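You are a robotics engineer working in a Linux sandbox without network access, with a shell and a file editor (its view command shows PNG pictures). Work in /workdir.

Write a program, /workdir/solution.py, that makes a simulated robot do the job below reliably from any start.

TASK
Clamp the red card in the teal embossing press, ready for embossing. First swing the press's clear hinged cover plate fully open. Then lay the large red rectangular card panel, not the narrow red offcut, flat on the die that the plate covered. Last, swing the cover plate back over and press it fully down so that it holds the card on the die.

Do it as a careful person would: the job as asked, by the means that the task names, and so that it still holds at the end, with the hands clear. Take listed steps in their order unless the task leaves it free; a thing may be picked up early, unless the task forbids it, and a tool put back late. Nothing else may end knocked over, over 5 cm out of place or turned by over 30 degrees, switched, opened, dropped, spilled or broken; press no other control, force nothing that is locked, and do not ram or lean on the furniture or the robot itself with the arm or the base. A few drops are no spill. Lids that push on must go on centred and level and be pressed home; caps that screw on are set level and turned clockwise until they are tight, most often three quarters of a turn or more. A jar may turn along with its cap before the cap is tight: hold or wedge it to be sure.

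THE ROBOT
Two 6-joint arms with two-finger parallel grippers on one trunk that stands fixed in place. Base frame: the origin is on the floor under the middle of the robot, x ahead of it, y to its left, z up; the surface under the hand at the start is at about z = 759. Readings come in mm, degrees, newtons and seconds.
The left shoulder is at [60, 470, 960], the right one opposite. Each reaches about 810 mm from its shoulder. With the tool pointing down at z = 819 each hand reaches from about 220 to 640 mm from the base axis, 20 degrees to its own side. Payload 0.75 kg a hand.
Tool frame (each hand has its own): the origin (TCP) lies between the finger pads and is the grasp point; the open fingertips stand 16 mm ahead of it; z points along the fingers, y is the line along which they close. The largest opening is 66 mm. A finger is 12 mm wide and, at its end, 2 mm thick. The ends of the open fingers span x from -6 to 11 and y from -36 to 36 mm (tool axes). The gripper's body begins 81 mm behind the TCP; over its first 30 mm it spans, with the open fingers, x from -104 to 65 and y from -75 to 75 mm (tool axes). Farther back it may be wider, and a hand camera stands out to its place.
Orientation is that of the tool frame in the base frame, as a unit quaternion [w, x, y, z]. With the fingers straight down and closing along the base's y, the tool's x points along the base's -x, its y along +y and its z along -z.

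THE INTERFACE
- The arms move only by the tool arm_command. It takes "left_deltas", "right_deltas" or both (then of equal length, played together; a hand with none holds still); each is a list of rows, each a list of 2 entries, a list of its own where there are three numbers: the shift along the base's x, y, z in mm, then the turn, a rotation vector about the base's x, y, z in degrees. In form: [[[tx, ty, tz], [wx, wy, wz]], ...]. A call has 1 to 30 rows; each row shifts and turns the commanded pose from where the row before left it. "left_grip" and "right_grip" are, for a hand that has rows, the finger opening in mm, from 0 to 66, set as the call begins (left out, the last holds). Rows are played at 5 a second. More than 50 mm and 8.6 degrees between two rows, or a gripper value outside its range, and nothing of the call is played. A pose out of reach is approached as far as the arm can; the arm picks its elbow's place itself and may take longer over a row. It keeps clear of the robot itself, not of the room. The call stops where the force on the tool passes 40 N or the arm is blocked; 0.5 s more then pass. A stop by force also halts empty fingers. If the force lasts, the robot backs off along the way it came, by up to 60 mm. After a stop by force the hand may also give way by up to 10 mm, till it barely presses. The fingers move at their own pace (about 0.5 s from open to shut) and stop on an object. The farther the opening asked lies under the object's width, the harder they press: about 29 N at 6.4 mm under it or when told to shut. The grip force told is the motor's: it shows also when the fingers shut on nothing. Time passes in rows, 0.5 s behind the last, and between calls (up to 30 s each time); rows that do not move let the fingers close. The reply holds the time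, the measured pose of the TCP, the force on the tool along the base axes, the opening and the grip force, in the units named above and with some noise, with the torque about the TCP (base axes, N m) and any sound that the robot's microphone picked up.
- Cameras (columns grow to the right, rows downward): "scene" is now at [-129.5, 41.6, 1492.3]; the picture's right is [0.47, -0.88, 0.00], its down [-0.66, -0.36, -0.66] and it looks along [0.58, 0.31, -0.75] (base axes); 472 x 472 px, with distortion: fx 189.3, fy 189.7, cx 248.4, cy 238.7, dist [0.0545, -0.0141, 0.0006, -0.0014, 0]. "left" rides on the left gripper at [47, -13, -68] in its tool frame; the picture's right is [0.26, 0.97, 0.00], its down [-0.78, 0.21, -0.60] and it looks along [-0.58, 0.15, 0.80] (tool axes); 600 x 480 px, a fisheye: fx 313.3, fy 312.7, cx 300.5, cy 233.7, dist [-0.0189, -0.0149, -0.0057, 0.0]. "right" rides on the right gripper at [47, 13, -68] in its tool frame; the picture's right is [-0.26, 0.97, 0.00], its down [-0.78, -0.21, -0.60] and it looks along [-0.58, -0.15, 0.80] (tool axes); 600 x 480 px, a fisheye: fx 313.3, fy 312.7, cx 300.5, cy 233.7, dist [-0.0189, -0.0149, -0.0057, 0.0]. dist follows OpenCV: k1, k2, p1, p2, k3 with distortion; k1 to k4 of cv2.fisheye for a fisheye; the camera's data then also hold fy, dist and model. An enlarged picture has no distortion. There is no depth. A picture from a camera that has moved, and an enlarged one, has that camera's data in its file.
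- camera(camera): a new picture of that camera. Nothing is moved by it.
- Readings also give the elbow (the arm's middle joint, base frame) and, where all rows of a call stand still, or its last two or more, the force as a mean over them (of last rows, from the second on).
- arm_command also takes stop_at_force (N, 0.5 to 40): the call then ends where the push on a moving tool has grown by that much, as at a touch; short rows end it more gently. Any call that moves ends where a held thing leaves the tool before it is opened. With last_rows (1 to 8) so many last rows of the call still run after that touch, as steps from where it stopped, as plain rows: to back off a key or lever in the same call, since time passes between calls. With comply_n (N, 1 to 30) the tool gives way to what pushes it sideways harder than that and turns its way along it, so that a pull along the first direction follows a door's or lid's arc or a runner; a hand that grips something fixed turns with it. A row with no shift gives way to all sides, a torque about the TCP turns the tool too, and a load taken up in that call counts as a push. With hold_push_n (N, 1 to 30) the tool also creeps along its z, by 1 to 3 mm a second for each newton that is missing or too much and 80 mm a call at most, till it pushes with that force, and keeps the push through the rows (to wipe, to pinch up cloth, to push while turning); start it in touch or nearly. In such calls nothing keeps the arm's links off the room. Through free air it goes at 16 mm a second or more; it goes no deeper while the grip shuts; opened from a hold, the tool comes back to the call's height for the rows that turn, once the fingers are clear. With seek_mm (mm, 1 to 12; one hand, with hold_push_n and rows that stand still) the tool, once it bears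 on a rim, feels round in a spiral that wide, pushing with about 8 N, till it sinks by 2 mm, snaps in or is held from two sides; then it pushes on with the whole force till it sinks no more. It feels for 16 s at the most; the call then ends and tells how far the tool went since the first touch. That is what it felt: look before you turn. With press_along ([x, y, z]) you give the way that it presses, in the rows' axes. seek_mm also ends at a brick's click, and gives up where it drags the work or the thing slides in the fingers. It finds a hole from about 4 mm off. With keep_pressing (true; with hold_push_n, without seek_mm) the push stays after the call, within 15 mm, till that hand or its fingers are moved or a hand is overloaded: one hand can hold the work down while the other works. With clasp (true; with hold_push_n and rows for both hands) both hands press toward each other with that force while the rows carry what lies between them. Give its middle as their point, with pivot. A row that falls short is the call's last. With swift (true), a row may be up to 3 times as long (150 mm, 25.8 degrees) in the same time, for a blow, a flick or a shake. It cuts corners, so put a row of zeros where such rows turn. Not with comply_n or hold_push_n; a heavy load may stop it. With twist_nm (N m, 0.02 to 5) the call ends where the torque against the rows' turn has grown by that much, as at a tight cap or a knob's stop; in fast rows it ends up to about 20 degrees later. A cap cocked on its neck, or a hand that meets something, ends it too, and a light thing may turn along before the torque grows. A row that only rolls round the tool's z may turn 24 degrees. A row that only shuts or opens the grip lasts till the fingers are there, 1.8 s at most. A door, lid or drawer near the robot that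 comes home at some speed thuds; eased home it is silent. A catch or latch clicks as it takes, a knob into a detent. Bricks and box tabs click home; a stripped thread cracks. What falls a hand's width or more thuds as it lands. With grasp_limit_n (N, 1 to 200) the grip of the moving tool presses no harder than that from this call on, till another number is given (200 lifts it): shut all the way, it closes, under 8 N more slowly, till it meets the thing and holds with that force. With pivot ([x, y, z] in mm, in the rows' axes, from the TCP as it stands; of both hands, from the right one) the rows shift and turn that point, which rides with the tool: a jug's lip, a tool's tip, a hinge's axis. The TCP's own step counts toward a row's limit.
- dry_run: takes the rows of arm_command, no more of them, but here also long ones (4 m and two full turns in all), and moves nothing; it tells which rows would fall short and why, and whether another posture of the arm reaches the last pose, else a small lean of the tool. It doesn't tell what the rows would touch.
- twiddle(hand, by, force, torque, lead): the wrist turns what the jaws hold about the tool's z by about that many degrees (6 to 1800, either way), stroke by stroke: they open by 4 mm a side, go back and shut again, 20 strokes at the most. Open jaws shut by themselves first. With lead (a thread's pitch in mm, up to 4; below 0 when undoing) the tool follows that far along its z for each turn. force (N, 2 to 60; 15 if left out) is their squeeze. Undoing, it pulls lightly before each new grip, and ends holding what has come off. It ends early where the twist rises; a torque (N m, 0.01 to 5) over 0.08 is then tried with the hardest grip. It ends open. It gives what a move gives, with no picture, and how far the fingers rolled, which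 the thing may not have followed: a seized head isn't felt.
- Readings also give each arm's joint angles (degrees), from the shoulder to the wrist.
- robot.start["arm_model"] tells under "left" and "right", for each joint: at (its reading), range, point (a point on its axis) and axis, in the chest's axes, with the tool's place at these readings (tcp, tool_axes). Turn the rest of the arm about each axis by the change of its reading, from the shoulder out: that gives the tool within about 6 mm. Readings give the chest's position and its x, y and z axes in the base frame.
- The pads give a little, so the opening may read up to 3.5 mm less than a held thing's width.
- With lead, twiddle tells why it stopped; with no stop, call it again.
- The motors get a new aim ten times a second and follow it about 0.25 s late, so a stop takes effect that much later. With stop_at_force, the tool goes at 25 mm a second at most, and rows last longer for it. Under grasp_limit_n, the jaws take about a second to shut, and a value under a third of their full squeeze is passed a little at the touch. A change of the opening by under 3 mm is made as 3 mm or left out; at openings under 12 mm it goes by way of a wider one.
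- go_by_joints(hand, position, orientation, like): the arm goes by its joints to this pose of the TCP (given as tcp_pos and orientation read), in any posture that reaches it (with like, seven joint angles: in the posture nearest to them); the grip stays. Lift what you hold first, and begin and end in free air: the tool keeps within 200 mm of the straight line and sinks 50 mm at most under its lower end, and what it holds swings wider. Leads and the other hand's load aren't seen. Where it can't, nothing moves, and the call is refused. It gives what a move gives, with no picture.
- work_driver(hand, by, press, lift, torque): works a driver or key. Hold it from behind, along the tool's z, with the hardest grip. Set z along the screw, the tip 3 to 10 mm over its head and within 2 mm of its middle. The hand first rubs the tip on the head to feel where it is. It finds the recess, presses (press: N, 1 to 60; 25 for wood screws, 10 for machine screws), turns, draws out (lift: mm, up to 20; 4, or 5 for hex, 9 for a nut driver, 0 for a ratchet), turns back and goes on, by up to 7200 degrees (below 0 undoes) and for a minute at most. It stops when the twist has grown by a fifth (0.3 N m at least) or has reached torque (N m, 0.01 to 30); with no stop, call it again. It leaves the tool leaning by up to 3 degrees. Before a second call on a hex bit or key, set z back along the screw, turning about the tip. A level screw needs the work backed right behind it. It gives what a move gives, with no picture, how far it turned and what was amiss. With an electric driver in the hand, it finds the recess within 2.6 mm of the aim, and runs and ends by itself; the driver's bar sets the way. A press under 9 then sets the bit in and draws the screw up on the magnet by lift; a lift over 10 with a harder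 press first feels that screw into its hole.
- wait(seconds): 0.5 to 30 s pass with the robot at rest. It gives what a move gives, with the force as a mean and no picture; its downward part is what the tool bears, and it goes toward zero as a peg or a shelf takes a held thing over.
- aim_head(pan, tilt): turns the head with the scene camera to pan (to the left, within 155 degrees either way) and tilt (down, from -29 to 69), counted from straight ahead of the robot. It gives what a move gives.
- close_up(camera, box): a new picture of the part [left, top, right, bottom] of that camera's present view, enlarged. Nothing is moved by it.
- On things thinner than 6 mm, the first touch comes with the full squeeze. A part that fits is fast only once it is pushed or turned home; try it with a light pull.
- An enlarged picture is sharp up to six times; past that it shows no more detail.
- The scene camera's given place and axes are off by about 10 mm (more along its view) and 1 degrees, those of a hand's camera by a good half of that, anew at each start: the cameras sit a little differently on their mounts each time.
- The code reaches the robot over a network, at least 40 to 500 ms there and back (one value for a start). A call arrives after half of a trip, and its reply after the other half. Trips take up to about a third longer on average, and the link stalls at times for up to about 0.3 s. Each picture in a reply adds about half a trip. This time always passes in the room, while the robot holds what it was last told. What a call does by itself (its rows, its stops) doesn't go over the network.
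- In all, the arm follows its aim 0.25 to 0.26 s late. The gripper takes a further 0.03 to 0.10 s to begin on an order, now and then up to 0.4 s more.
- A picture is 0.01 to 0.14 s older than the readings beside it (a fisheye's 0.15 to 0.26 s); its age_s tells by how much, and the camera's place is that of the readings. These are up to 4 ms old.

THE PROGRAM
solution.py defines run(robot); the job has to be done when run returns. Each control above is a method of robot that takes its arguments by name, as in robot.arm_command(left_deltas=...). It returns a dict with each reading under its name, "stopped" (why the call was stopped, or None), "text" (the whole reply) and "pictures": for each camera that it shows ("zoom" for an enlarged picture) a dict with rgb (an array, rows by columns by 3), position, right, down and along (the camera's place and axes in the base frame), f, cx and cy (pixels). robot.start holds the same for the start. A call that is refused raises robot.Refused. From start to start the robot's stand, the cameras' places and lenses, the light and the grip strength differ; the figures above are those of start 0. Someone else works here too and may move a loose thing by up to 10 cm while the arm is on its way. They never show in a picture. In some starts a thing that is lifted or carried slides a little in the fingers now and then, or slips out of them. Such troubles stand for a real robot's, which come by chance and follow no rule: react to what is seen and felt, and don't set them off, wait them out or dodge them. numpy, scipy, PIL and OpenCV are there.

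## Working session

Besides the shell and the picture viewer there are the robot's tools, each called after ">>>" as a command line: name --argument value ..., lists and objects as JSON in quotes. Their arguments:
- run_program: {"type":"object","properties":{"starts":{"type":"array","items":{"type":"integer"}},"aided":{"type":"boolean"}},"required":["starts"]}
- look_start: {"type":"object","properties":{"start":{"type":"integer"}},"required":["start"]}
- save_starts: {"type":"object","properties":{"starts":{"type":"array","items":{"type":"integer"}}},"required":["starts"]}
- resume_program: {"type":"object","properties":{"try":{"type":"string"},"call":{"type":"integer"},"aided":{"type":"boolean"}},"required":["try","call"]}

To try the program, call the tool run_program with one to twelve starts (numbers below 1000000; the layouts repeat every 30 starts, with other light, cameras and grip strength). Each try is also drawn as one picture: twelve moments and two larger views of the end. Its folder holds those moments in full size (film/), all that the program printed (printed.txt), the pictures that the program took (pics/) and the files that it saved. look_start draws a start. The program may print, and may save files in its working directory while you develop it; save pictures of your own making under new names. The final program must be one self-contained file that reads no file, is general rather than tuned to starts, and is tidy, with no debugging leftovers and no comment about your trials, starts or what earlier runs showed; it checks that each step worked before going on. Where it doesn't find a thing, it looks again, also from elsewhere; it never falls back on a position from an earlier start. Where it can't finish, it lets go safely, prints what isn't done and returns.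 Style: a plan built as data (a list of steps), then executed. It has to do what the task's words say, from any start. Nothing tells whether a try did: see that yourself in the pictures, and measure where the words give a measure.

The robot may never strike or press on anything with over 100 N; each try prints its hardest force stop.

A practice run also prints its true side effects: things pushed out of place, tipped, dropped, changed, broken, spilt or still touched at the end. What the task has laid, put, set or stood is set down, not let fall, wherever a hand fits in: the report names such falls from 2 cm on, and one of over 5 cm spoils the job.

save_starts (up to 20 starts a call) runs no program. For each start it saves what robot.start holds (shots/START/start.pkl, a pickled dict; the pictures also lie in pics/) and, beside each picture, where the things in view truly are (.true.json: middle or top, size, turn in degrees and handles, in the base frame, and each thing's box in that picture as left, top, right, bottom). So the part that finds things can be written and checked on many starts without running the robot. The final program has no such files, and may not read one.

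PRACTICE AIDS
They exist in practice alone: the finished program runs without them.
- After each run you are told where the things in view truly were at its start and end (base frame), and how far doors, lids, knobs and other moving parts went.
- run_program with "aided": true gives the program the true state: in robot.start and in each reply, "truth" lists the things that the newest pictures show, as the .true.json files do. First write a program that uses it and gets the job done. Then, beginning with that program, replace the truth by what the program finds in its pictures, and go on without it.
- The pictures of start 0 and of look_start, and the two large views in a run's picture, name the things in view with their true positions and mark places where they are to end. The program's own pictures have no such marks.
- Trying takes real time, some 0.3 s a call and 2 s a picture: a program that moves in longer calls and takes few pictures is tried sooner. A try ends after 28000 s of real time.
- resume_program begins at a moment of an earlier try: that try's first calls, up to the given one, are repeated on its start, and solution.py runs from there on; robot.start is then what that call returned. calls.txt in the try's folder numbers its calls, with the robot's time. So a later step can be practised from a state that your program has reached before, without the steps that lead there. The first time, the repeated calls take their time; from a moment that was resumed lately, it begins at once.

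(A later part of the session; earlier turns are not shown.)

```bash
cd /workdir; cat > tab.py <<'E'
import json,pickle,glob
for s in range(30):
    T={}
    for c in ['scene','left','right']:
        for t in json.load(open(f'shots/{s}/pics/000_{c}.true.json'))['things']:
            T.setdefault(t['name'],t)
    d=pickle.load(open(f'shots/{s}/start.pkl','rb'))
    print('---',s,'L',d['left_tcp_pos'],'R',d['right_tcp_pos'],'head',d['head pan, tilt'], d['chest position'])
    for n,t in T.items():
        if n in('floating hinge of the press cover','roller bearings','press roller','press bed'):continue
        print('   ',n,{k:v for k,v in t.items() if k not in('name','box','moves','tilt')})
E
python3 tab.py
```

```text
--- 0 L [332.4, 253.9, 1109.9] R [349.8, -52.4, 1009.2] head [28.2, 48.9] [-0.0, 0.1, 960.0]
    press cover plate {'centre': [403.0, 71.0, 801.0], 'handles': [[305.0, 110.0, 802.0]], 'axis': [1.0, 0.0, 0.0], 'pivot': [405.0, 6.0, 802.0], 'now': -0.0, 'shut_open': [0.0, 108.0]}
    card panel {'centre': [400.0, 350.0, 857.0], 'size': [102.0, 133.0, 0.0], 'yaw': -90.0, 'foot_top_z': [857.0, 857.0]}
    die of the embossing press {'top': [405.0, 70.0, 799.0], 'size': [112.0, 144.0], 'yaw': -90.0}
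    embossing press {'centre': [530.0, 70.0, 815.0], 'size': [192.0, 456.0, 112.0], 'yaw': -90.0, 'foot_top_z': [759.0, 871.0]}
    pen pot {'centre': [400.0, 350.0, 808.0], 'size': [80.0, 80.0, 98.0], 'yaw': -90.0, 'foot_top_z': [759.0, 857.0]}
    press crank {'centre': [530.0, 196.0, 809.0], 'handles': [[530.0, 213.0, 791.0]], 'axis': [0.0, 1.0, 0.0], 'pivot': [530.0, 167.0, 849.0], 'now': 0.0, 'shut_open': [0.0, 1800.0]}
--- 1 L [323.8, 143.1, 1043.6] R [335.7, -111.6, 1010.9] head [10.3, 44.3] [0.1, -0.2, 960.0]
    press cover plate {'centre': [403.0, -29.0, 801.0], 'handles': [[305.0, 10.0, 802.0]], 'axis': [1.0, 0.0, 0.0], 'pivot': [405.0, -94.0, 802.0], 'now': -0.0, 'shut_open': [0.0, 108.0]}
    card panel {'centre': [400.0, 250.0, 857.0], 'size': [102.0, 133.0, 0.0], 'yaw': -90.0, 'foot_top_z': [857.0, 857.0]}
    die of the embossing press {'top': [405.0, -30.0, 799.0], 'size': [112.0, 144.0], 'yaw': -90.0}
    pen pot {'centre': [400.0, 250.0, 808.0], 'size': [80.0, 80.0, 98.0], 'yaw': -90.0, 'foot_top_z': [759.0, 857.0]}
    embossing press {'centre': [530.0, -30.0, 815.0], 'size': [192.0, 456.0, 112.0], 'yaw': -90.0, 'foot_top_z': [759.0, 871.0]}
    press crank {'centre': [530.0, 97.0, 809.0], 'handles': [[530.0, 113.0, 791.0]], 'axis': [0.0, 1.0, 0.0], 'pivot': [530.0, 67.0, 849.0], 'now': 0.0, 'shut_open': [0.0, 1800.0]}
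    gift tag {'centre': [676.0, 174.0, 769.0], 'size': [82.0, 107.0, 10.0], 'yaw': -124.0, 'foot_top_z': [762.0, 775.0]}
--- 2 L [364.6, 205.1, 1010.4] R [347.6, -67.4, 1010.3] head [5.2, 44.8] [-0.0, 0.0, 960.1]
    press cover plate {'centre': [403.0, 21.0, 801.0], 'handles': [[305.0, 60.0, 802.0]], 'axis': [1.0, 0.0, 0.0], 'pivot': [405.0, -44.0, 802.0], 'now': -0.0, 'shut_open': [0.0, 108.0]}
    card panel {'centre': [400.0, 300.0, 857.0], 'size': [102.0, 133.0, 0.0], 'yaw': -90.0, 'foot_top_z': [857.0, 857.0]}
    die of the embossing press {'top': [405.0, 20.0, 799.0], 'size': [112.0, 144.0], 'yaw': -90.0}
    pen pot {'centre': [400.0, 300.0, 808.0], 'size': [80.0, 80.0, 98.0], 'yaw': -90.0, 'foot_top_z': [759.0, 857.0]}
    press crank {'centre': [530.0, 147.0, 809.0], 'handles': [[530.0, 163.0, 791.0]], 'axis': [0.0, 1.0, 0.0], 'pivot': [530.0, 117.0, 849.0], 'now': 0.0, 'shut_open': [0.0, 1800.0]}
    embossing press {'centre': [530.0, 20.0, 815.0], 'size': [192.0, 456.0, 112.0], 'yaw': -90.0, 'foot_top_z': [759.0, 871.0]}
    gift tag {'centre': [676.0, 224.0, 769.0], 'size': [82.0, 107.0, 10.0], 'yaw': -124.0, 'foot_top_z': [762.0, 775.0]}
    cover of the winter card {'centre': [648.0, 380.0, 763.0], 'handles': [[586.0, 380.0, 763.0]], 'axis': [-0.01, 1.0, 0.0], 'pivot': [711.0, 380.0, 762.0], 'now': -0.0, 'shut_open': [0.0, 170.0]}
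--- 3 L [321.0, 268.8, 1108.6] R [288.3, -31.7, 1057.0] head [18.0, 50.7] [0.1, 0.1, 959.9]
    press cover plate {'centre': [403.0, 71.0, 801.0], 'handles': [[305.0, 110.0, 802.0]], 'axis': [1.0, 0.0, 0.0], 'pivot': [405.0, 6.0, 802.0], 'now': -0.0, 'shut_open': [0.0, 108.0]}
    card panel {'centre': [400.0, 350.0, 857.0], 'size': [102.0, 133.0, 0.0], 'yaw': -90.0, 'foot_top_z': [857.0, 857.0]}
    die of the embossing press {'top': [405.0, 70.0, 799.0], 'size': [112.0, 144.0], 'yaw': -90.0}
    pen pot {'centre': [400.0, 350.0, 808.0], 'size': [80.0, 80.0, 98.0], 'yaw': -90.0, 'foot_top_z': [759.0, 857.0]}
    press crank {'centre': [530.0, 196.0, 809.0], 'handles': [[530.0, 213.0, 791.0]], 'axis': [0.0, 1.0, 0.0], 'pivot': [530.0, 167.0, 849.0], 'now': 0.0, 'shut_open': [0.0, 1800.0]}
    embossing press {'centre': [530.0, 70.0, 815.0], 'size': [192.0, 456.0, 112.0], 'yaw': -90.0, 'foot_top_z': [759.0, 871.0]}
--- 4 L [302.4, 185.6, 1084.0] R [335.5, -112.6, 1035.1] head [19.3, 45.6] [0.0, 0.0, 960.1]
    press cover plate {'centre': [403.0, -29.0, 801.0], 'handles': [[305.0, 10.0, 802.0]], 'axis': [1.0, 0.0, 0.0], 'pivot': [405.0, -94.0, 802.0], 'now': -0.0, 'shut_open': [0.0, 108.0]}
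    card panel {'centre': [400.0, 250.0, 857.0], 'size': [102.0, 133.0, 0.0], 'yaw': -90.0, 'foot_top_z': [857.0, 857.0]}
    die of the embossing press {'top': [405.0, -30.0, 799.0], 'size': [112.0, 144.0], 'yaw': -90.0}
    pen pot {'centre': [400.0, 250.0, 808.0], 'size': [80.0, 80.0, 98.0], 'yaw': -90.0, 'foot_top_z': [759.0, 857.0]}
    embossing press {'centre': [530.0, -30.0, 815.0], 'size': [192.0, 456.0, 112.0], 'yaw': -90.0, 'foot_top_z': [759.0, 871.0]}
    press crank {'centre': [530.0, 97.0, 809.0], 'handles': [[530.0, 113.0, 791.0]], 'axis': [0.0, 1.0, 0.0], 'pivot': [530.0, 67.0, 849.0], 'now': 0.0, 'shut_open': [0.0, 1800.0]}
--- 5 L [295.8, 195.1, 1137.2] R [286.1, -48.4, 1046.8] head [7.2, 40.6] [-0.0, 0.1, 960.3]
    press cover plate {'centre': [403.0, 21.0, 801.0], 'handles': [[305.0, 60.0, 802.0]], 'axis': [1.0, 0.0, 0.0], 'pivot': [405.0, -44.0, 802.0], 'now': -0.0, 'shut_open': [0.0, 108.0]}
    card panel {'centre': [400.0, 300.0, 857.0], 'size': [102.0, 133.0, 0.0], 'yaw': -90.0, 'foot_top_z': [857.0, 857.0]}
    die of the embossing press {'top': [405.0, 20.0, 799.0], 'size': [112.0, 144.0], 'yaw': -90.0}
    embossing press {'centre': [530.0, 20.0, 815.0], 'size': [192.0, 456.0, 112.0], 'yaw': -90.0, 'foot_top_z': [759.0, 871.0]}
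    pen pot {'centre': [400.0, 300.0, 808.0], 'size': [80.0, 80.0, 98.0], 'yaw': -90.0, 'foot_top_z': [759.0, 857.0]}
    press crank {'centre': [530.0, 147.0, 809.0], 'handles': [[530.0, 163.0, 791.0]], 'axis': [0.0, 1.0, 0.0], 'pivot': [530.0, 117.0, 849.0], 'now': 0.0, 'shut_open': [0.0, 1800.0]}
--- 6 L [300.4, 291.5, 1105.2] R [287.5, -38.0, 1037.6] head [25.4, 60.0] [0.1, -0.1, 960.0]
    press cover plate {'centre': [403.0, 71.0, 801.0], 'handles': [[305.0, 110.0, 802.0]], 'axis': [1.0, 0.0, 0.0], 'pivot': [405.0, 6.0, 802.0], 'now': -0.0, 'shut_open': [0.0, 108.0]}
    card panel {'centre': [400.0, 350.0, 857.0], 'size': [102.0, 133.0, 0.0], 'yaw': -90.0, 'foot_top_z': [857.0, 857.0]}
    die of the embossing press {'top': [405.0, 70.0, 799.0], 'size': [112.0, 144.0], 'yaw': -90.0}
    pen pot {'centre': [400.0, 350.0, 808.0], 'size': [80.0, 80.0, 98.0], 'yaw': -90.0, 'foot_top_z': [759.0, 857.0]}
    embossing press {'centre': [530.0, 70.0, 815.0], 'size': [192.0, 456.0, 112.0], 'yaw': -90.0, 'foot_top_z': [759.0, 871.0]}
    press crank {'centre': [530.0, 197.0, 809.0], 'handles': [[530.0, 213.0, 791.0]], 'axis': [0.0, 1.0, 0.0], 'pivot': [530.0, 167.0, 849.0], 'now': 0.0, 'shut_open': [0.0, 1800.0]}
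--- 7 L [361.8, 210.5, 1038.7] R [267.7, -111.8, 1083.3] head [8.2, 51.3] [0.0, 0.1, 960.1]
    press cover plate {'centre': [403.0, -29.0, 801.0], 'handles': [[305.0, 10.0, 802.0]], 'axis': [1.0, 0.0, 0.0], 'pivot': [405.0, -94.0, 802.0], 'now': -0.0, 'shut_open': [0.0, 108.0]}
    card panel {'centre': [400.0, 250.0, 857.0], 'size': [102.0, 133.0, 0.0], 'yaw': -90.0, 'foot_top_z': [857.0, 857.0]}
    die of the embossing press {'top': [405.0, -30.0, 799.0], 'size': [112.0, 144.0], 'yaw': -90.0}
    pen pot {'centre': [400.0, 250.0, 808.0], 'size': [80.0, 80.0, 98.0], 'yaw': -90.0, 'foot_top_z': [759.0, 857.0]}
    press crank {'centre': [530.0, 97.0, 809.0], 'handles': [[530.0, 113.0, 791.0]], 'axis': [0.0, 1.0, 0.0], 'pivot': [530.0, 67.0, 849.0], 'now': 0.0, 'shut_open': [0.0, 1800.0]}
    embossing press {'centre': [530.0, -30.0, 815.0], 'size': [192.0, 456.0, 112.0], 'yaw': -90.0, 'foot_top_z': [759.0, 871.0]}
    cover of the winter card {'centre': [648.0, 330.0, 763.0], 'handles': [[586.0, 330.0, 763.0]], 'axis': [-0.01, 1.0, 0.0], 'pivot': [711.0, 330.0, 762.0], 'now': -0.0, 'shut_open': [0.0, 170.0]}
    gift tag {'centre': [676.0, 174.0, 769.0], 'size': [82.0, 107.0, 10.0], 'yaw': -124.0, 'foot_top_z': [762.0, 775.0]}
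--- 8 L [385.4, 272.5, 1034.6] R [278.7, -79.4, 1067.0] head [24.9, 45.1] [0.1, -0.1, 960.0]
    press cover plate {'centre': [403.0, 21.0, 801.0], 'handles': [[305.0, 60.0, 802.0]], 'axis': [1.0, 0.0, 0.0], 'pivot': [405.0, -44.0, 802.0], 'now': -0.0, 'shut_open': [0.0, 108.0]}
    card panel {'centre': [400.0, 300.0, 857.0], 'size': [102.0, 133.0, 0.0], 'yaw': -90.0, 'foot_top_z': [857.0, 857.0]}
    die of the embossing press {'top': [405.0, 20.0, 799.0], 'size': [112.0, 144.0], 'yaw': -90.0}
    pen pot {'centre': [400.0, 300.0, 808.0], 'size': [80.0, 80.0, 98.0], 'yaw': -90.0, 'foot_top_z': [759.0, 857.0]}
    press crank {'centre': [530.0, 146.0, 809.0], 'handles': [[530.0, 163.0, 791.0]], 'axis': [0.0, 1.0, 0.0], 'pivot': [530.0, 117.0, 849.0], 'now': 0.0, 'shut_open': [0.0, 1800.0]}
    embossing press {'centre': [530.0, 20.0, 815.0], 'size': [192.0, 456.0, 112.0], 'yaw': -90.0, 'foot_top_z': [759.0, 871.0]}
    cover of the winter card {'centre': [648.0, 380.0, 763.0], 'handles': [[586.0, 380.0, 763.0]], 'axis': [-0.01, 1.0, 0.0], 'pivot': [711.0, 380.0, 762.0], 'now': -0.0, 'shut_open': [0.0, 170.0]}
    gift tag {'centre': [676.0, 223.0, 769.0], 'size': [82.0, 107.0, 10.0], 'yaw': -124.0, 'foot_top_z': [762.0, 775.0]}
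    craft mat {'centre': [700.0, 400.0, 760.0], 'size': [457.0, 305.0, 3.0], 'yaw': -90.0, 'foot_top_z': [759.0, 762.0]}
--- 9 L [324.4, 264.9, 1130.5] R [286.2, -47.3, 1064.1] head [29.1, 49.8] [-0.1, 0.1, 960.0]
    press cover plate {'centre': [403.0, 71.0, 801.0], 'handles': [[305.0, 110.0, 802.0]], 'axis': [1.0, 0.0, 0.0], 'pivot': [405.0, 6.0, 802.0], 'now': -0.0, 'shut_open': [0.0, 108.0]}
    card panel {'centre': [400.0, 350.0, 857.0], 'size': [102.0, 133.0, 0.0], 'yaw': -90.0, 'foot_top_z': [857.0, 857.0]}
    die of the embossing press {'top': [405.0, 70.0, 799.0], 'size': [112.0, 144.0], 'yaw': -90.0}
    pen pot {'centre': [400.0, 350.0, 808.0], 'size': [80.0, 80.0, 98.0], 'yaw': -90.0, 'foot_top_z': [759.0, 857.0]}
    press crank {'centre': [530.0, 196.0, 809.0], 'handles': [[530.0, 213.0, 791.0]], 'axis': [0.0, 1.0, 0.0], 'pivot': [530.0, 167.0, 849.0], 'now': 0.0, 'shut_open': [0.0, 1800.0]}
    embossing press {'centre': [530.0, 70.0, 815.0], 'size': [192.0, 456.0, 112.0], 'yaw': -90.0, 'foot_top_z': [759.0, 871.0]}
--- 10 L [310.5, 170.8, 1057.8] R [325.0, -141.5, 1010.9] head [2.8, 50.4] [-0.2, 0.0, 959.9]
    press cover plate {'centre': [403.0, -29.0, 801.0], 'handles': [[305.0, 10.0, 802.0]], 'axis': [1.0, 0.0, 0.0], 'pivot': [405.0, -94.0, 802.0], 'now': -0.0, 'shut_open': [0.0, 108.0]}
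    card panel {'centre': [400.0, 250.0, 857.0], 'size': [102.0, 133.0, 0.0], 'yaw': -90.0, 'foot_top_z': [857.0, 857.0]}
    die of the embossing press {'top': [405.0, -30.0, 799.0], 'size': [112.0, 144.0], 'yaw': -90.0}
    pen pot {'centre': [400.0, 250.0, 808.0], 'size': [80.0, 80.0, 98.0], 'yaw': -90.0, 'foot_top_z': [759.0, 857.0]}
    embossing press {'centre': [530.0, -30.0, 815.0], 'size': [192.0, 456.0, 112.0], 'yaw': -90.0, 'foot_top_z': [759.0, 871.0]}
    press crank {'centre': [530.0, 96.0, 809.0], 'handles': [[530.0, 113.0, 791.0]], 'axis': [0.0, 1.0, 0.0], 'pivot': [530.0, 67.0, 849.0], 'now': 0.0, 'shut_open': [0.0, 1800.0]}
--- 11 L [355.2, 221.8, 1077.9] R [343.2, -86.8, 1009.9] head [3.8, 47.9] [0.1, 0.1, 959.9]
    press cover plate {'centre': [403.0, 21.0, 801.0], 'handles': [[305.0, 60.0, 802.0]], 'axis': [1.0, 0.0, 0.0], 'pivot': [405.0, -44.0, 802.0], 'now': -0.0, 'shut_open': [0.0, 108.0]}
    card panel {'centre': [400.0, 300.0, 857.0], 'size': [102.0, 133.0, 0.0], 'yaw': -90.0, 'foot_top_z': [857.0, 857.0]}
    die of the embossing press {'top': [405.0, 20.0, 799.0], 'size': [112.0, 144.0], 'yaw': -90.0}
    pen pot {'centre': [400.0, 300.0, 808.0], 'size': [80.0, 80.0, 98.0], 'yaw': -90.0, 'foot_top_z': [759.0, 857.0]}
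    embossing press {'centre': [530.0, 20.0, 815.0], 'size': [192.0, 456.0, 112.0], 'yaw': -90.0, 'foot_top_z': [759.0, 871.0]}
    press crank {'centre': [530.0, 147.0, 809.0], 'handles': [[530.0, 163.0, 791.0]], 'axis': [0.0, 1.0, 0.0], 'pivot': [530.0, 117.0, 849.0], 'now': 0.0, 'shut_open': [0.0, 1800.0]}
    gift tag {'centre': [676.0, 224.0, 769.0], 'size': [82.0, 107.0, 10.0], 'yaw': -124.0, 'foot_top_z': [762.0, 775.0]}
--- 12 L [414.9, 405.6, 1051.1] R [353.2, -27.5, 1009.1] head [22.7, 58.7] [-0.0, 0.2, 960.1]
    press cover plate {'centre': [403.0, 71.0, 801.0], 'handles': [[305.0, 110.0, 802.0]], 'axis': [1.0, 0.0, 0.0], 'pivot': [405.0, 6.0, 802.0], 'now': -0.0, 'shut_open': [0.0, 108.0]}
    card panel {'centre': [400.0, 350.0, 857.0], 'size': [102.0, 133.0, 0.0], 'yaw': -90.0, 'foot_top_z': [857.0, 857.0]}
    die of the embossing press {'top': [405.0, 70.0, 799.0], 'size': [112.0, 144.0], 'yaw': -90.0}
    pen pot {'centre': [400.0, 350.0, 808.0], 'size': [80.0, 80.0, 98.0], 'yaw': -90.0, 'foot_top_z': [759.0, 857.0]}
    embossing press {'centre': [530.0, 70.0, 815.0], 'size': [192.0, 456.0, 112.0], 'yaw': -90.0, 'foot_top_z': [759.0, 871.0]}
    press crank {'centre': [530.0, 196.0, 809.0], 'handles': [[530.0, 213.0, 791.0]], 'axis': [0.0, 1.0, 0.0], 'pivot': [530.0, 167.0, 849.0], 'now': 0.0, 'shut_open': [0.0, 1800.0]}
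    cover of the winter card {'centre': [648.0, 430.0, 763.0], 'handles': [[586.0, 430.0, 763.0]], 'axis': [-0.01, 1.0, 0.0], 'pivot': [711.0, 430.0, 762.0], 'now': -0.0, 'shut_open': [0.0, 170.0]}
    gift tag {'centre': [676.0, 273.0, 769.0], 'size': [82.0, 107.0, 10.0], 'yaw': -124.0, 'foot_top_z': [762.0, 775.0]}
    craft mat {'centre': [700.0, 450.0, 760.0], 'size': [457.0, 305.0, 3.0], 'yaw': -90.0, 'foot_top_z': [759.0, 762.0]}
    paper sheet {'centre': [581.0, 705.0, 761.0], 'corners': [[705.0, 672.0, 762.0], [560.0, 832.0, 759.0], [457.0, 738.0, 759.0], [602.0, 578.0, 762.0]], 'top_z': 763.0, 'own_corners': [[560.0, 832.0, 759.0], [457.0, 738.0, 759.0], [602.0, 578.0, 762.0], [705.0, 672.0, 762.0]], 'lies_open': 1.0}
--- 13 L [318.8, 153.8, 1040.9] R [331.5, -123.6, 1010.6] head [6.1, 44.9] [0.2, 0.1, 959.9]
    press cover plate {'centre': [403.0, -29.0, 801.0], 'handles': [[305.0, 10.0, 802.0]], 'axis': [1.0, 0.0, 0.0], 'pivot': [405.0, -94.0, 802.0], 'now': -0.0, 'shut_open': [0.0, 108.0]}
    card panel {'centre': [400.0, 250.0, 857.0], 'size': [102.0, 133.0, 0.0], 'yaw': -90.0, 'foot_top_z': [857.0, 857.0]}
    die of the embossing press {'top': [405.0, -30.0, 799.0], 'size': [112.0, 144.0], 'yaw': -90.0}
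    pen pot {'centre': [400.0, 250.0, 808.0], 'size': [80.0, 80.0, 98.0], 'yaw': -90.0, 'foot_top_z': [759.0, 857.0]}
    embossing press {'centre': [530.0, -30.0, 815.0], 'size': [192.0, 456.0, 112.0], 'yaw': -90.0, 'foot_top_z': [759.0, 871.0]}
    press crank {'centre': [530.0, 97.0, 809.0], 'handles': [[530.0, 113.0, 791.0]], 'axis': [0.0, 1.0, 0.0], 'pivot': [530.0, 67.0, 849.0], 'now': 0.0, 'shut_open': [0.0, 1800.0]}
< truncated lines 112-124 >
... -0.0, 'shut_open': [0.0, 108.0]}
    card panel {'centre': [400.0, 250.0, 857.0], 'size': [102.0, 133.0, 0.0], 'yaw': -90.0, 'foot_top_z': [857.0, 857.0]}
    die of the embossing press {'top': [405.0, -30.0, 799.0], 'size': [112.0, 144.0], 'yaw': -90.0}
    pen pot {'centre': [400.0, 250.0, 808.0], 'size': [80.0, 80.0, 98.0], 'yaw': -90.0, 'foot_top_z': [759.0, 857.0]}
    press crank {'centre': [530.0, 97.0, 809.0], 'handles': [[530.0, 113.0, 791.0]], 'axis': [0.0, 1.0, 0.0], 'pivot': [530.0, 67.0, 849.0], 'now': 0.0, 'shut_open': [0.0, 1800.0]}
    embossing press {'centre': [530.0, -30.0, 815.0], 'size': [192.0, 456.0, 112.0], 'yaw': -90.0, 'foot_top_z': [759.0, 871.0]}
    gift tag {'centre': [676.0, 174.0, 769.0], 'size': [82.0, 107.0, 10.0], 'yaw': -124.0, 'foot_top_z': [762.0, 775.0]}
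--- 16 L [303.4, 183.9, 1104.6] R [350.1, -48.3, 1008.8] head [18.0, 47.5] [-0.0, -0.1, 959.9]
    press cover plate {'centre': [403.0, 21.0, 801.0], 'handles': [[305.0, 60.0, 802.0]], 'axis': [1.0, 0.0, 0.0], 'pivot': [405.0, -44.0, 802.0], 'now': -0.0, 'shut_open': [0.0, 108.0]}
    card panel {'centre': [400.0, 300.0, 857.0], 'size': [102.0, 133.0, 0.0], 'yaw': -90.0, 'foot_top_z': [857.0, 857.0]}
    die of the embossing press {'top': [405.0, 20.0, 799.0], 'size': [112.0, 144.0], 'yaw': -90.0}
    embossing press {'centre': [530.0, 20.0, 815.0], 'size': [192.0, 456.0, 112.0], 'yaw': -90.0, 'foot_top_z': [759.0, 871.0]}
    press crank {'centre': [530.0, 146.0, 809.0], 'handles': [[530.0, 163.0, 791.0]], 'axis': [0.0, 1.0, 0.0], 'pivot': [530.0, 117.0, 849.0], 'now': 0.0, 'shut_open': [0.0, 1800.0]}
    pen pot {'centre': [400.0, 300.0, 808.0], 'size': [80.0, 80.0, 98.0], 'yaw': -90.0, 'foot_top_z': [759.0, 857.0]}
--- 17 L [259.2, 130.1, 1106.9] R [331.9, -123.8, 1049.9] head [-3.1, 55.1] [0.2, 0.1, 960.1]
    press cover plate {'centre': [403.0, -29.0, 801.0], 'handles': [[305.0, 10.0, 802.0]], 'axis': [1.0, 0.0, 0.0], 'pivot': [405.0, -94.0, 802.0], 'now': -0.0, 'shut_open': [0.0, 108.0]}
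    card panel {'centre': [400.0, 250.0, 857.0], 'size': [102.0, 133.0, 0.0], 'yaw': -90.0, 'foot_top_z': [857.0, 857.0]}
    die of the embossing press {'top': [405.0, -30.0, 799.0], 'size': [112.0, 144.0], 'yaw': -90.0}
    embossing press {'centre': [530.0, -30.0, 815.0], 'size': [192.0, 456.0, 112.0], 'yaw': -90.0, 'foot_top_z': [759.0, 871.0]}
    pen pot {'centre': [400.0, 250.0, 808.0], 'size': [80.0, 80.0, 98.0], 'yaw': -90.0, 'foot_top_z': [759.0, 857.0]}
    press crank {'centre': [530.0, 97.0, 809.0], 'handles': [[530.0, 113.0, 791.0]], 'axis': [0.0, 1.0, 0.0], 'pivot': [530.0, 67.0, 849.0], 'now': 0.0, 'shut_open': [0.0, 1800.0]}
--- 18 L [323.6, 266.3, 1118.8] R [352.0, -41.0, 1008.8] head [23.1, 45.6] [-0.1, -0.1, 960.0]
    press cover plate {'centre': [403.0, 21.0, 801.0], 'handles': [[305.0, 60.0, 802.0]], 'axis': [1.0, 0.0, 0.0], 'pivot': [405.0, -44.0, 802.0], 'now': -0.0, 'shut_open': [0.0, 108.0]}
    card panel {'centre': [400.0, 300.0, 857.0], 'size': [102.0, 133.0, 0.0], 'yaw': -90.0, 'foot_top_z': [857.0, 857.0]}
    die of the embossing press {'top': [405.0, 20.0, 799.0], 'size': [112.0, 144.0], 'yaw': -90.0}
    embossing press {'centre': [530.0, 20.0, 815.0], 'size': [192.0, 456.0, 112.0], 'yaw': -90.0, 'foot_top_z': [759.0, 871.0]}
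    press crank {'centre': [530.0, 146.0, 809.0], 'handles': [[530.0, 163.0, 791.0]], 'axis': [0.0, 1.0, 0.0], 'pivot': [530.0, 117.0, 849.0], 'now': 0.0, 'shut_open': [0.0, 1800.0]}
    pen pot {'centre': [400.0, 300.0, 808.0], 'size': [80.0, 80.0, 98.0], 'yaw': -90.0, 'foot_top_z': [759.0, 857.0]}
--- 19 L [305.0, 180.8, 1106.6] R [330.2, -127.2, 1011.0] head [11.9, 56.3] [-0.0, -0.0, 960.1]
    press cover plate {'centre': [403.0, -29.0, 801.0], 'handles': [[305.0, 10.0, 802.0]], 'axis': [1.0, 0.0, 0.0], 'pivot': [405.0, -94.0, 802.0], 'now': -0.0, 'shut_open': [0.0, 108.0]}
    card panel {'centre': [400.0, 250.0, 857.0], 'size': [102.0, 133.0, 0.0], 'yaw': -90.0, 'foot_top_z': [857.0, 857.0]}
    die of the embossing press {'top': [405.0, -30.0, 799.0], 'size': [112.0, 144.0], 'yaw': -90.0}
    embossing press {'centre': [530.0, -30.0, 815.0], 'size': [192.0, 456.0, 112.0], 'yaw': -90.0, 'foot_top_z': [759.0, 871.0]}
    pen pot {'centre': [400.0, 250.0, 808.0], 'size': [80.0, 80.0, 98.0], 'yaw': -90.0, 'foot_top_z': [759.0, 857.0]}
    press crank {'centre': [530.0, 97.0, 809.0], 'handles': [[530.0, 113.0, 791.0]], 'axis': [0.0, 1.0, 0.0], 'pivot': [530.0, 67.0, 849.0], 'now': 0.0, 'shut_open': [0.0, 1800.0]}
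--- 20 L [289.3, 204.2, 1133.5] R [343.9, -83.6, 1009.4] head [4.1, 50.1] [-0.2, -0.0, 959.9]
    press cover plate {'centre': [403.0, 21.0, 801.0], 'handles': [[305.0, 60.0, 802.0]], 'axis': [1.0, 0.0, 0.0], 'pivot': [405.0, -44.0, 802.0], 'now': -0.0, 'shut_open': [0.0, 108.0]}
    card panel {'centre': [400.0, 300.0, 857.0], 'size': [102.0, 133.0, 0.0], 'yaw': -90.0, 'foot_top_z': [857.0, 857.0]}
    die of the embossing press {'top': [405.0, 20.0, 799.0], 'size': [112.0, 144.0], 'yaw': -90.0}
    embossing press {'centre': [530.0, 20.0, 815.0], 'size': [192.0, 456.0, 112.0], 'yaw': -90.0, 'foot_top_z': [759.0, 871.0]}
    press crank {'centre': [530.0, 146.0, 809.0], 'handles': [[530.0, 163.0, 791.0]], 'axis': [0.0, 1.0, 0.0], 'pivot': [530.0, 117.0, 849.0], 'now': 0.0, 'shut_open': [0.0, 1800.0]}
    pen pot {'centre': [400.0, 300.0, 808.0], 'size': [80.0, 80.0, 98.0], 'yaw': -90.0, 'foot_top_z': [759.0, 857.0]}
--- 21 L [323.3, 144.7, 1050.5] R [333.2, -120.0, 1010.9] head [15.9, 40.6] [-0.0, -0.1, 960.0]
    press cover plate {'centre': [403.0, -29.0, 801.0], 'handles': [[305.0, 10.0, 802.0]], 'axis': [1.0, 0.0, 0.0], 'pivot': [405.0, -94.0, 802.0], 'now': -0.0, 'shut_open': [0.0, 108.0]}
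    card panel {'centre': [400.0, 250.0, 857.0], 'size': [102.0, 133.0, 0.0], 'yaw': -90.0, 'foot_top_z': [857.0, 857.0]}
    die of the embossing press {'top': [405.0, -30.0, 799.0], 'size': [112.0, 144.0], 'yaw': -90.0}
    pen pot {'centre': [400.0, 250.0, 808.0], 'size': [80.0, 80.0, 98.0], 'yaw': -90.0, 'foot_top_z': [759.0, 857.0]}
    embossing press {'centre': [530.0, -30.0, 815.0], 'size': [192.0, 456.0, 112.0], 'yaw': -90.0, 'foot_top_z': [759.0, 871.0]}
    press crank {'centre': [530.0, 97.0, 809.0], 'handles': [[530.0, 113.0, 791.0]], 'axis': [0.0, 1.0, 0.0], 'pivot': [530.0, 67.0, 849.0], 'now': 0.0, 'shut_open': [0.0, 1800.0]}
--- 22 L [350.7, 228.1, 1079.5] R [344.0, -84.6, 1009.9] head [22.5, 54.1] [0.2, 0.0, 959.9]
    press cover plate {'centre': [403.0, 21.0, 801.0], 'handles': [[305.0, 60.0, 802.0]], 'axis': [1.0, 0.0, 0.0], 'pivot': [405.0, -44.0, 802.0], 'now': -0.0, 'shut_open': [0.0, 108.0]}
    card panel {'centre': [400.0, 300.0, 857.0], 'size': [102.0, 133.0, 0.0], 'yaw': -90.0, 'foot_top_z': [857.0, 857.0]}
    die of the embossing press {'top': [405.0, 20.0, 799.0], 'size': [112.0, 144.0], 'yaw': -90.0}
    pen pot {'centre': [400.0, 300.0, 808.0], 'size': [80.0, 80.0, 98.0], 'yaw': -90.0, 'foot_top_z': [759.0, 857.0]}
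    embossing press {'centre': [530.0, 20.0, 815.0], 'size': [192.0, 456.0, 112.0], 'yaw': -90.0, 'foot_top_z': [759.0, 871.0]}
    press crank {'centre': [530.0, 146.0, 809.0], 'handles': [[530.0, 163.0, 791.0]], 'axis': [0.0, 1.0, 0.0], 'pivot': [530.0, 117.0, 849.0], 'now': 0.0, 'shut_open': [0.0, 1800.0]}
--- 23 L [304.7, 180.7, 1107.9] R [280.1, -77.1, 1084.8] head [21.4, 60.5] [0.1, -0.2, 960.2]
    press cover plate {'centre': [403.0, 21.0, 801.0], 'handles': [[305.0, 60.0, 802.0]], 'axis': [1.0, 0.0, 0.0], 'pivot': [405.0, -44.0, 802.0], 'now': -0.0, 'shut_open': [0.0, 108.0]}
    card panel {'centre': [400.0, 300.0, 857.0], 'size': [102.0, 133.0, 0.0], 'yaw': -90.0, 'foot_top_z': [857.0, 857.0]}
    die of the embossing press {'top': [405.0, 20.0, 799.0], 'size': [112.0, 144.0], 'yaw': -90.0}
    pen pot {'centre': [400.0, 300.0, 808.0], 'size': [80.0, 80.0, 98.0], 'yaw': -90.0, 'foot_top_z': [759.0, 857.0]}
    press crank {'centre': [530.0, 146.0, 809.0], 'handles': [[530.0, 163.0, 791.0]], 'axis': [0.0, 1.0, 0.0], 'pivot': [530.0, 117.0, 849.0], 'now': 0.0, 'shut_open': [0.0, 1800.0]}
    embossing press {'centre': [530.0, 20.0, 815.0], 'size': [192.0, 456.0, 112.0], 'yaw': -90.0, 'foot_top_z': [759.0, 871.0]}
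--- 24 L [407.4, 334.6, 1083.2] R [350.5, -49.3, 1008.7] head [15.3, 48.7] [0.1, -0.0, 960.0]
    press cover plate {'centre': [403.0, 21.0, 801.0], 'handles': [[305.0, 60.0, 802.0]], 'axis': [1.0, 0.0, 0.0], 'pivot': [405.0, -44.0, 802.0], 'now': -0.0, 'shut_open': [0.0, 108.0]}
    card panel {'centre': [400.0, 300.0, 857.0], 'size': [102.0, 133.0, 0.0], 'yaw': -90.0, 'foot_top_z': [857.0, 857.0]}
    die of the embossing press {'top': [405.0, 20.0, 799.0], 'size': [112.0, 144.0], 'yaw': -90.0}
    pen pot {'centre': [400.0, 300.0, 808.0], 'size': [80.0, 80.0, 98.0], 'yaw': -90.0, 'foot_top_z': [759.0, 857.0]}
    embossing press {'centre': [530.0, 20.0, 815.0], 'size': [192.0, 456.0, 112.0], 'yaw': -90.0, 'foot_top_z': [759.0, 871.0]}
    press crank {'centre': [530.0, 146.0, 809.0], 'handles': [[530.0, 163.0, 791.0]], 'axis': [0.0, 1.0, 0.0], 'pivot': [530.0, 117.0, 849.0], 'now': 0.0, 'shut_open': [0.0, 1800.0]}
    cover of the winter card {'centre': [648.0, 380.0, 763.0], 'handles': [[586.0, 380.0, 763.0]], 'axis': [-0.01, 1.0, 0.0], 'pivot': [711.0, 380.0, 762.0], 'now': -0.0, 'shut_open': [0.0, 170.0]}
    gift tag {'centre': [676.0, 223.0, 769.0], 'size': [82.0, 107.0, 10.0], 'yaw': -124.0, 'foot_top_z': [762.0, 775.0]}
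    craft mat {'centre': [700.0, 400.0, 760.0], 'size': [457.0, 305.0, 3.0], 'yaw': -90.0, 'foot_top_z': [759.0, 762.0]}
--- 25 L [372.4, 314.9, 1086.3] R [285.5, -50.1, 1048.6] head [16.2, 42.4] [-0.0, -0.1, 959.9]
    press cover plate {'centre': [403.0, 21.0, 801.0], 'handles': [[305.0, 60.0, 802.0]], 'axis': [1.0, 0.0, 0.0], 'pivot': [405.0, -44.0, 802.0], 'now': -0.0, 'shut_open': [0.0, 108.0]}
    card panel {'centre': [400.0, 300.0, 857.0], 'size': [102.0, 133.0, 0.0], 'yaw': -90.0, 'foot_top_z': [857.0, 857.0]}
    die of the embossing press {'top': [405.0, 20.0, 799.0], 'size': [112.0, 144.0], 'yaw': -90.0}
    pen pot {'centre': [400.0, 300.0, 808.0], 'size': [80.0, 80.0, 98.0], 'yaw': -90.0, 'foot_top_z': [759.0, 857.0]}
    press crank {'centre': [530.0, 147.0, 809.0], 'handles': [[530.0, 163.0, 791.0]], 'axis': [0.0, 1.0, 0.0], 'pivot': [530.0, 117.0, 849.0], 'now': 0.0, 'shut_open': [0.0, 1800.0]}
    embossing press {'centre': [530.0, 20.0, 815.0], 'size': [192.0, 456.0, 112.0], 'yaw': -90.0, 'foot_top_z': [759.0, 871.0]}
    cover of the winter card {'centre': [648.0, 380.0, 763.0], 'handles': [[586.0, 380.0, 763.0]], 'axis': [-0.01, 1.0, 0.0], 'pivot': [711.0, 380.0, 762.0], 'now': -0.0, 'shut_open': [0.0, 170.0]}
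    gift tag {'centre': [676.0, 224.0, 769.0], 'size': [82.0, 107.0, 10.0], 'yaw': -124.0, 'foot_top_z': [762.0, 775.0]}
--- 26 L [343.1, 240.3, 1088.3] R [342.8, -87.4, 1035.8] head [8.4, 44.0] [0.1, -0.1, 960.0]
    press cover plate {'centre': [403.0, 21.0, 801.0], 'handles': [[305.0, 60.0, 802.0]], 'axis': [1.0, 0.0, 0.0], 'pivot': [405.0, -44.0, 802.0], 'now': -0.0, 'shut_open': [0.0, 108.0]}
    card panel {'centre': [400.0, 300.0, 857.0], 'size': [102.0, 133.0, 0.0], 'yaw': -90.0, 'foot_top_z': [857.0, 857.0]}
    die of the embossing press {'top': [405.0, 20.0, 799.0], 'size': [112.0, 144.0], 'yaw': -90.0}
    pen pot {'centre': [400.0, 300.0, 808.0], 'size': [80.0, 80.0, 98.0], 'yaw': -90.0, 'foot_top_z': [759.0, 857.0]}
    embossing press {'centre': [530.0, 20.0, 815.0], 'size': [192.0, 456.0, 112.0], 'yaw': -90.0, 'foot_top_z': [759.0, 871.0]}
    press crank {'centre': [530.0, 147.0, 809.0], 'handles': [[530.0, 163.0, 791.0]], 'axis': [0.0, 1.0, 0.0], 'pivot': [530.0, 117.0, 849.0], 'now': 0.0, 'shut_open': [0.0, 1800.0]}
--- 27 L [354.6, 222.3, 1053.0] R [343.6, -85.6, 1041.0] head [8.6, 62.9] [0.0, -0.1, 960.1]
    press cover plate {'centre': [403.0, 21.0, 801.0], 'handles': [[305.0, 60.0, 802.0]], 'axis': [1.0, 0.0, 0.0], 'pivot': [405.0, -44.0, 802.0], 'now': -0.0, 'shut_open': [0.0, 108.0]}
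    card panel {'centre': [400.0, 300.0, 857.0], 'size': [102.0, 133.0, 0.0], 'yaw': -90.0, 'foot_top_z': [857.0, 857.0]}
    die of the embossing press {'top': [405.0, 20.0, 799.0], 'size': [112.0, 144.0], 'yaw': -90.0}
    pen pot {'centre': [400.0, 300.0, 808.0], 'size': [80.0, 80.0, 98.0], 'yaw': -90.0, 'foot_top_z': [759.0, 857.0]}
    press crank {'centre': [530.0, 147.0, 809.0], 'handles': [[530.0, 163.0, 791.0]], 'axis': [0.0, 1.0, 0.0], 'pivot': [530.0, 117.0, 849.0], 'now': 0.0, 'shut_open': [0.0, 1800.0]}
    embossing press {'centre': [530.0, 20.0, 815.0], 'size': [192.0, 456.0, 112.0], 'yaw': -90.0, 'foot_top_z': [759.0, 871.0]}
    gift tag {'centre': [676.0, 224.0, 769.0], 'size': [82.0, 107.0, 10.0], 'yaw': -124.0, 'foot_top_z': [762.0, 775.0]}
    cover of the winter card {'centre': [648.0, 380.0, 763.0], 'handles': [[586.0, 380.0, 763.0]], 'axis': [-0.01, 1.0, 0.0], 'pivot': [711.0, 380.0, 762.0], 'now': -0.0, 'shut_open': [0.0, 170.0]}
--- 28 L [326.2, 261.5, 1094.2] R [338.2, -103.3, 1010.1] head [11.3, 53.7] [0.1, -0.1, 959.9]
    press cover plate {'centre': [403.0, 21.0, 801.0], 'handles': [[305.0, 60.0, 802.0]], 'axis': [1.0, 0.0, 0.0], 'pivot': [405.0, -44.0, 802.0], 'now': -0.0, 'shut_open': [0.0, 108.0]}
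    card panel {'centre': [400.0, 300.0, 857.0], 'size': [102.0, 133.0, 0.0], 'yaw': -90.0, 'foot_top_z': [857.0, 857.0]}
    die of the embossing press {'top': [405.0, 20.0, 799.0], 'size': [112.0, 144.0], 'yaw': -90.0}
    pen pot {'centre': [400.0, 300.0, 808.0], 'size': [80.0, 80.0, 98.0], 'yaw': -90.0, 'foot_top_z': [759.0, 857.0]}
    embossing press {'centre': [530.0, 20.0, 815.0], 'size': [192.0, 456.0, 112.0], 'yaw': -90.0, 'foot_top_z': [759.0, 871.0]}
    press crank {'centre': [530.0, 147.0, 809.0], 'handles': [[530.0, 163.0, 791.0]], 'axis': [0.0, 1.0, 0.0], 'pivot': [530.0, 117.0, 849.0], 'now': 0.0, 'shut_open': [0.0, 1800.0]}
--- 29 L [336.9, 248.4, 1081.0] R [348.4, -62.6, 1009.2] head [11.7, 61.7] [0.2, 0.1, 959.9]
    press cover plate {'centre': [403.0, 21.0, 801.0], 'handles': [[305.0, 60.0, 802.0]], 'axis': [1.0, 0.0, 0.0], 'pivot': [405.0, -44.0, 802.0], 'now': -0.0, 'shut_open': [0.0, 108.0]}
    card panel {'centre': [400.0, 300.0, 857.0], 'size': [102.0, 133.0, 0.0], 'yaw': -90.0, 'foot_top_z': [857.0, 857.0]}
    die of the embossing press {'top': [405.0, 20.0, 799.0], 'size': [112.0, 144.0], 'yaw': -90.0}
    pen pot {'centre': [400.0, 300.0, 808.0], 'size': [80.0, 80.0, 98.0], 'yaw': -90.0, 'foot_top_z': [759.0, 857.0]}
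    embossing press {'centre': [530.0, 20.0, 815.0], 'size': [192.0, 456.0, 112.0], 'yaw': -90.0, 'foot_top_z': [759.0, 871.0]}
    press crank {'centre': [530.0, 147.0, 809.0], 'handles': [[530.0, 163.0, 791.0]], 'axis': [0.0, 1.0, 0.0], 'pivot': [530.0, 117.0, 849.0], 'now': 0.0, 'shut_open': [0.0, 1800.0]}
```

```bash
cd /workdir; cat > mont.py <<'E'
import sys,pickle,numpy as np
from PIL import Image
def mont(ims,cols,out,scale=1):
    ims=[Image.fromarray(i) if isinstance(i,np.ndarray) else i for i in ims]
    w=max(i.width for i in ims);h=max(i.height for i in ims)
    rows=(len(ims)+cols-1)//cols
    M=Image.new('RGB',(w*cols,h*rows))
    for k,i in enumerate(ims): M.paste(i,((k%cols)*w,(k//cols)*h))
    if scale!=1: M=M.resize((int(M.width*scale),int(M.height*scale)),Image.LANCZOS)
    M.save(out)
if __name__=='__main__':
    out=sys.argv[1];cols=int(sys.argv[2]);scale=float(sys.argv[3])
    mont([Image.open(f).convert('RGB') for f in sys.argv[4:]],cols,out,scale)
E
python3 - <<'E'
import pickle
from mont import mont
ims=[]
for s in [1,2,7]:
    d=pickle.load(open(f'shots/{s}/start.pkl','rb'))
    ims+=[d['pictures'][c]['rgb'] for c in ['scene','left','right']]
mont(ims,3,'pics/m.png')
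E
```

```text
(no output)
```

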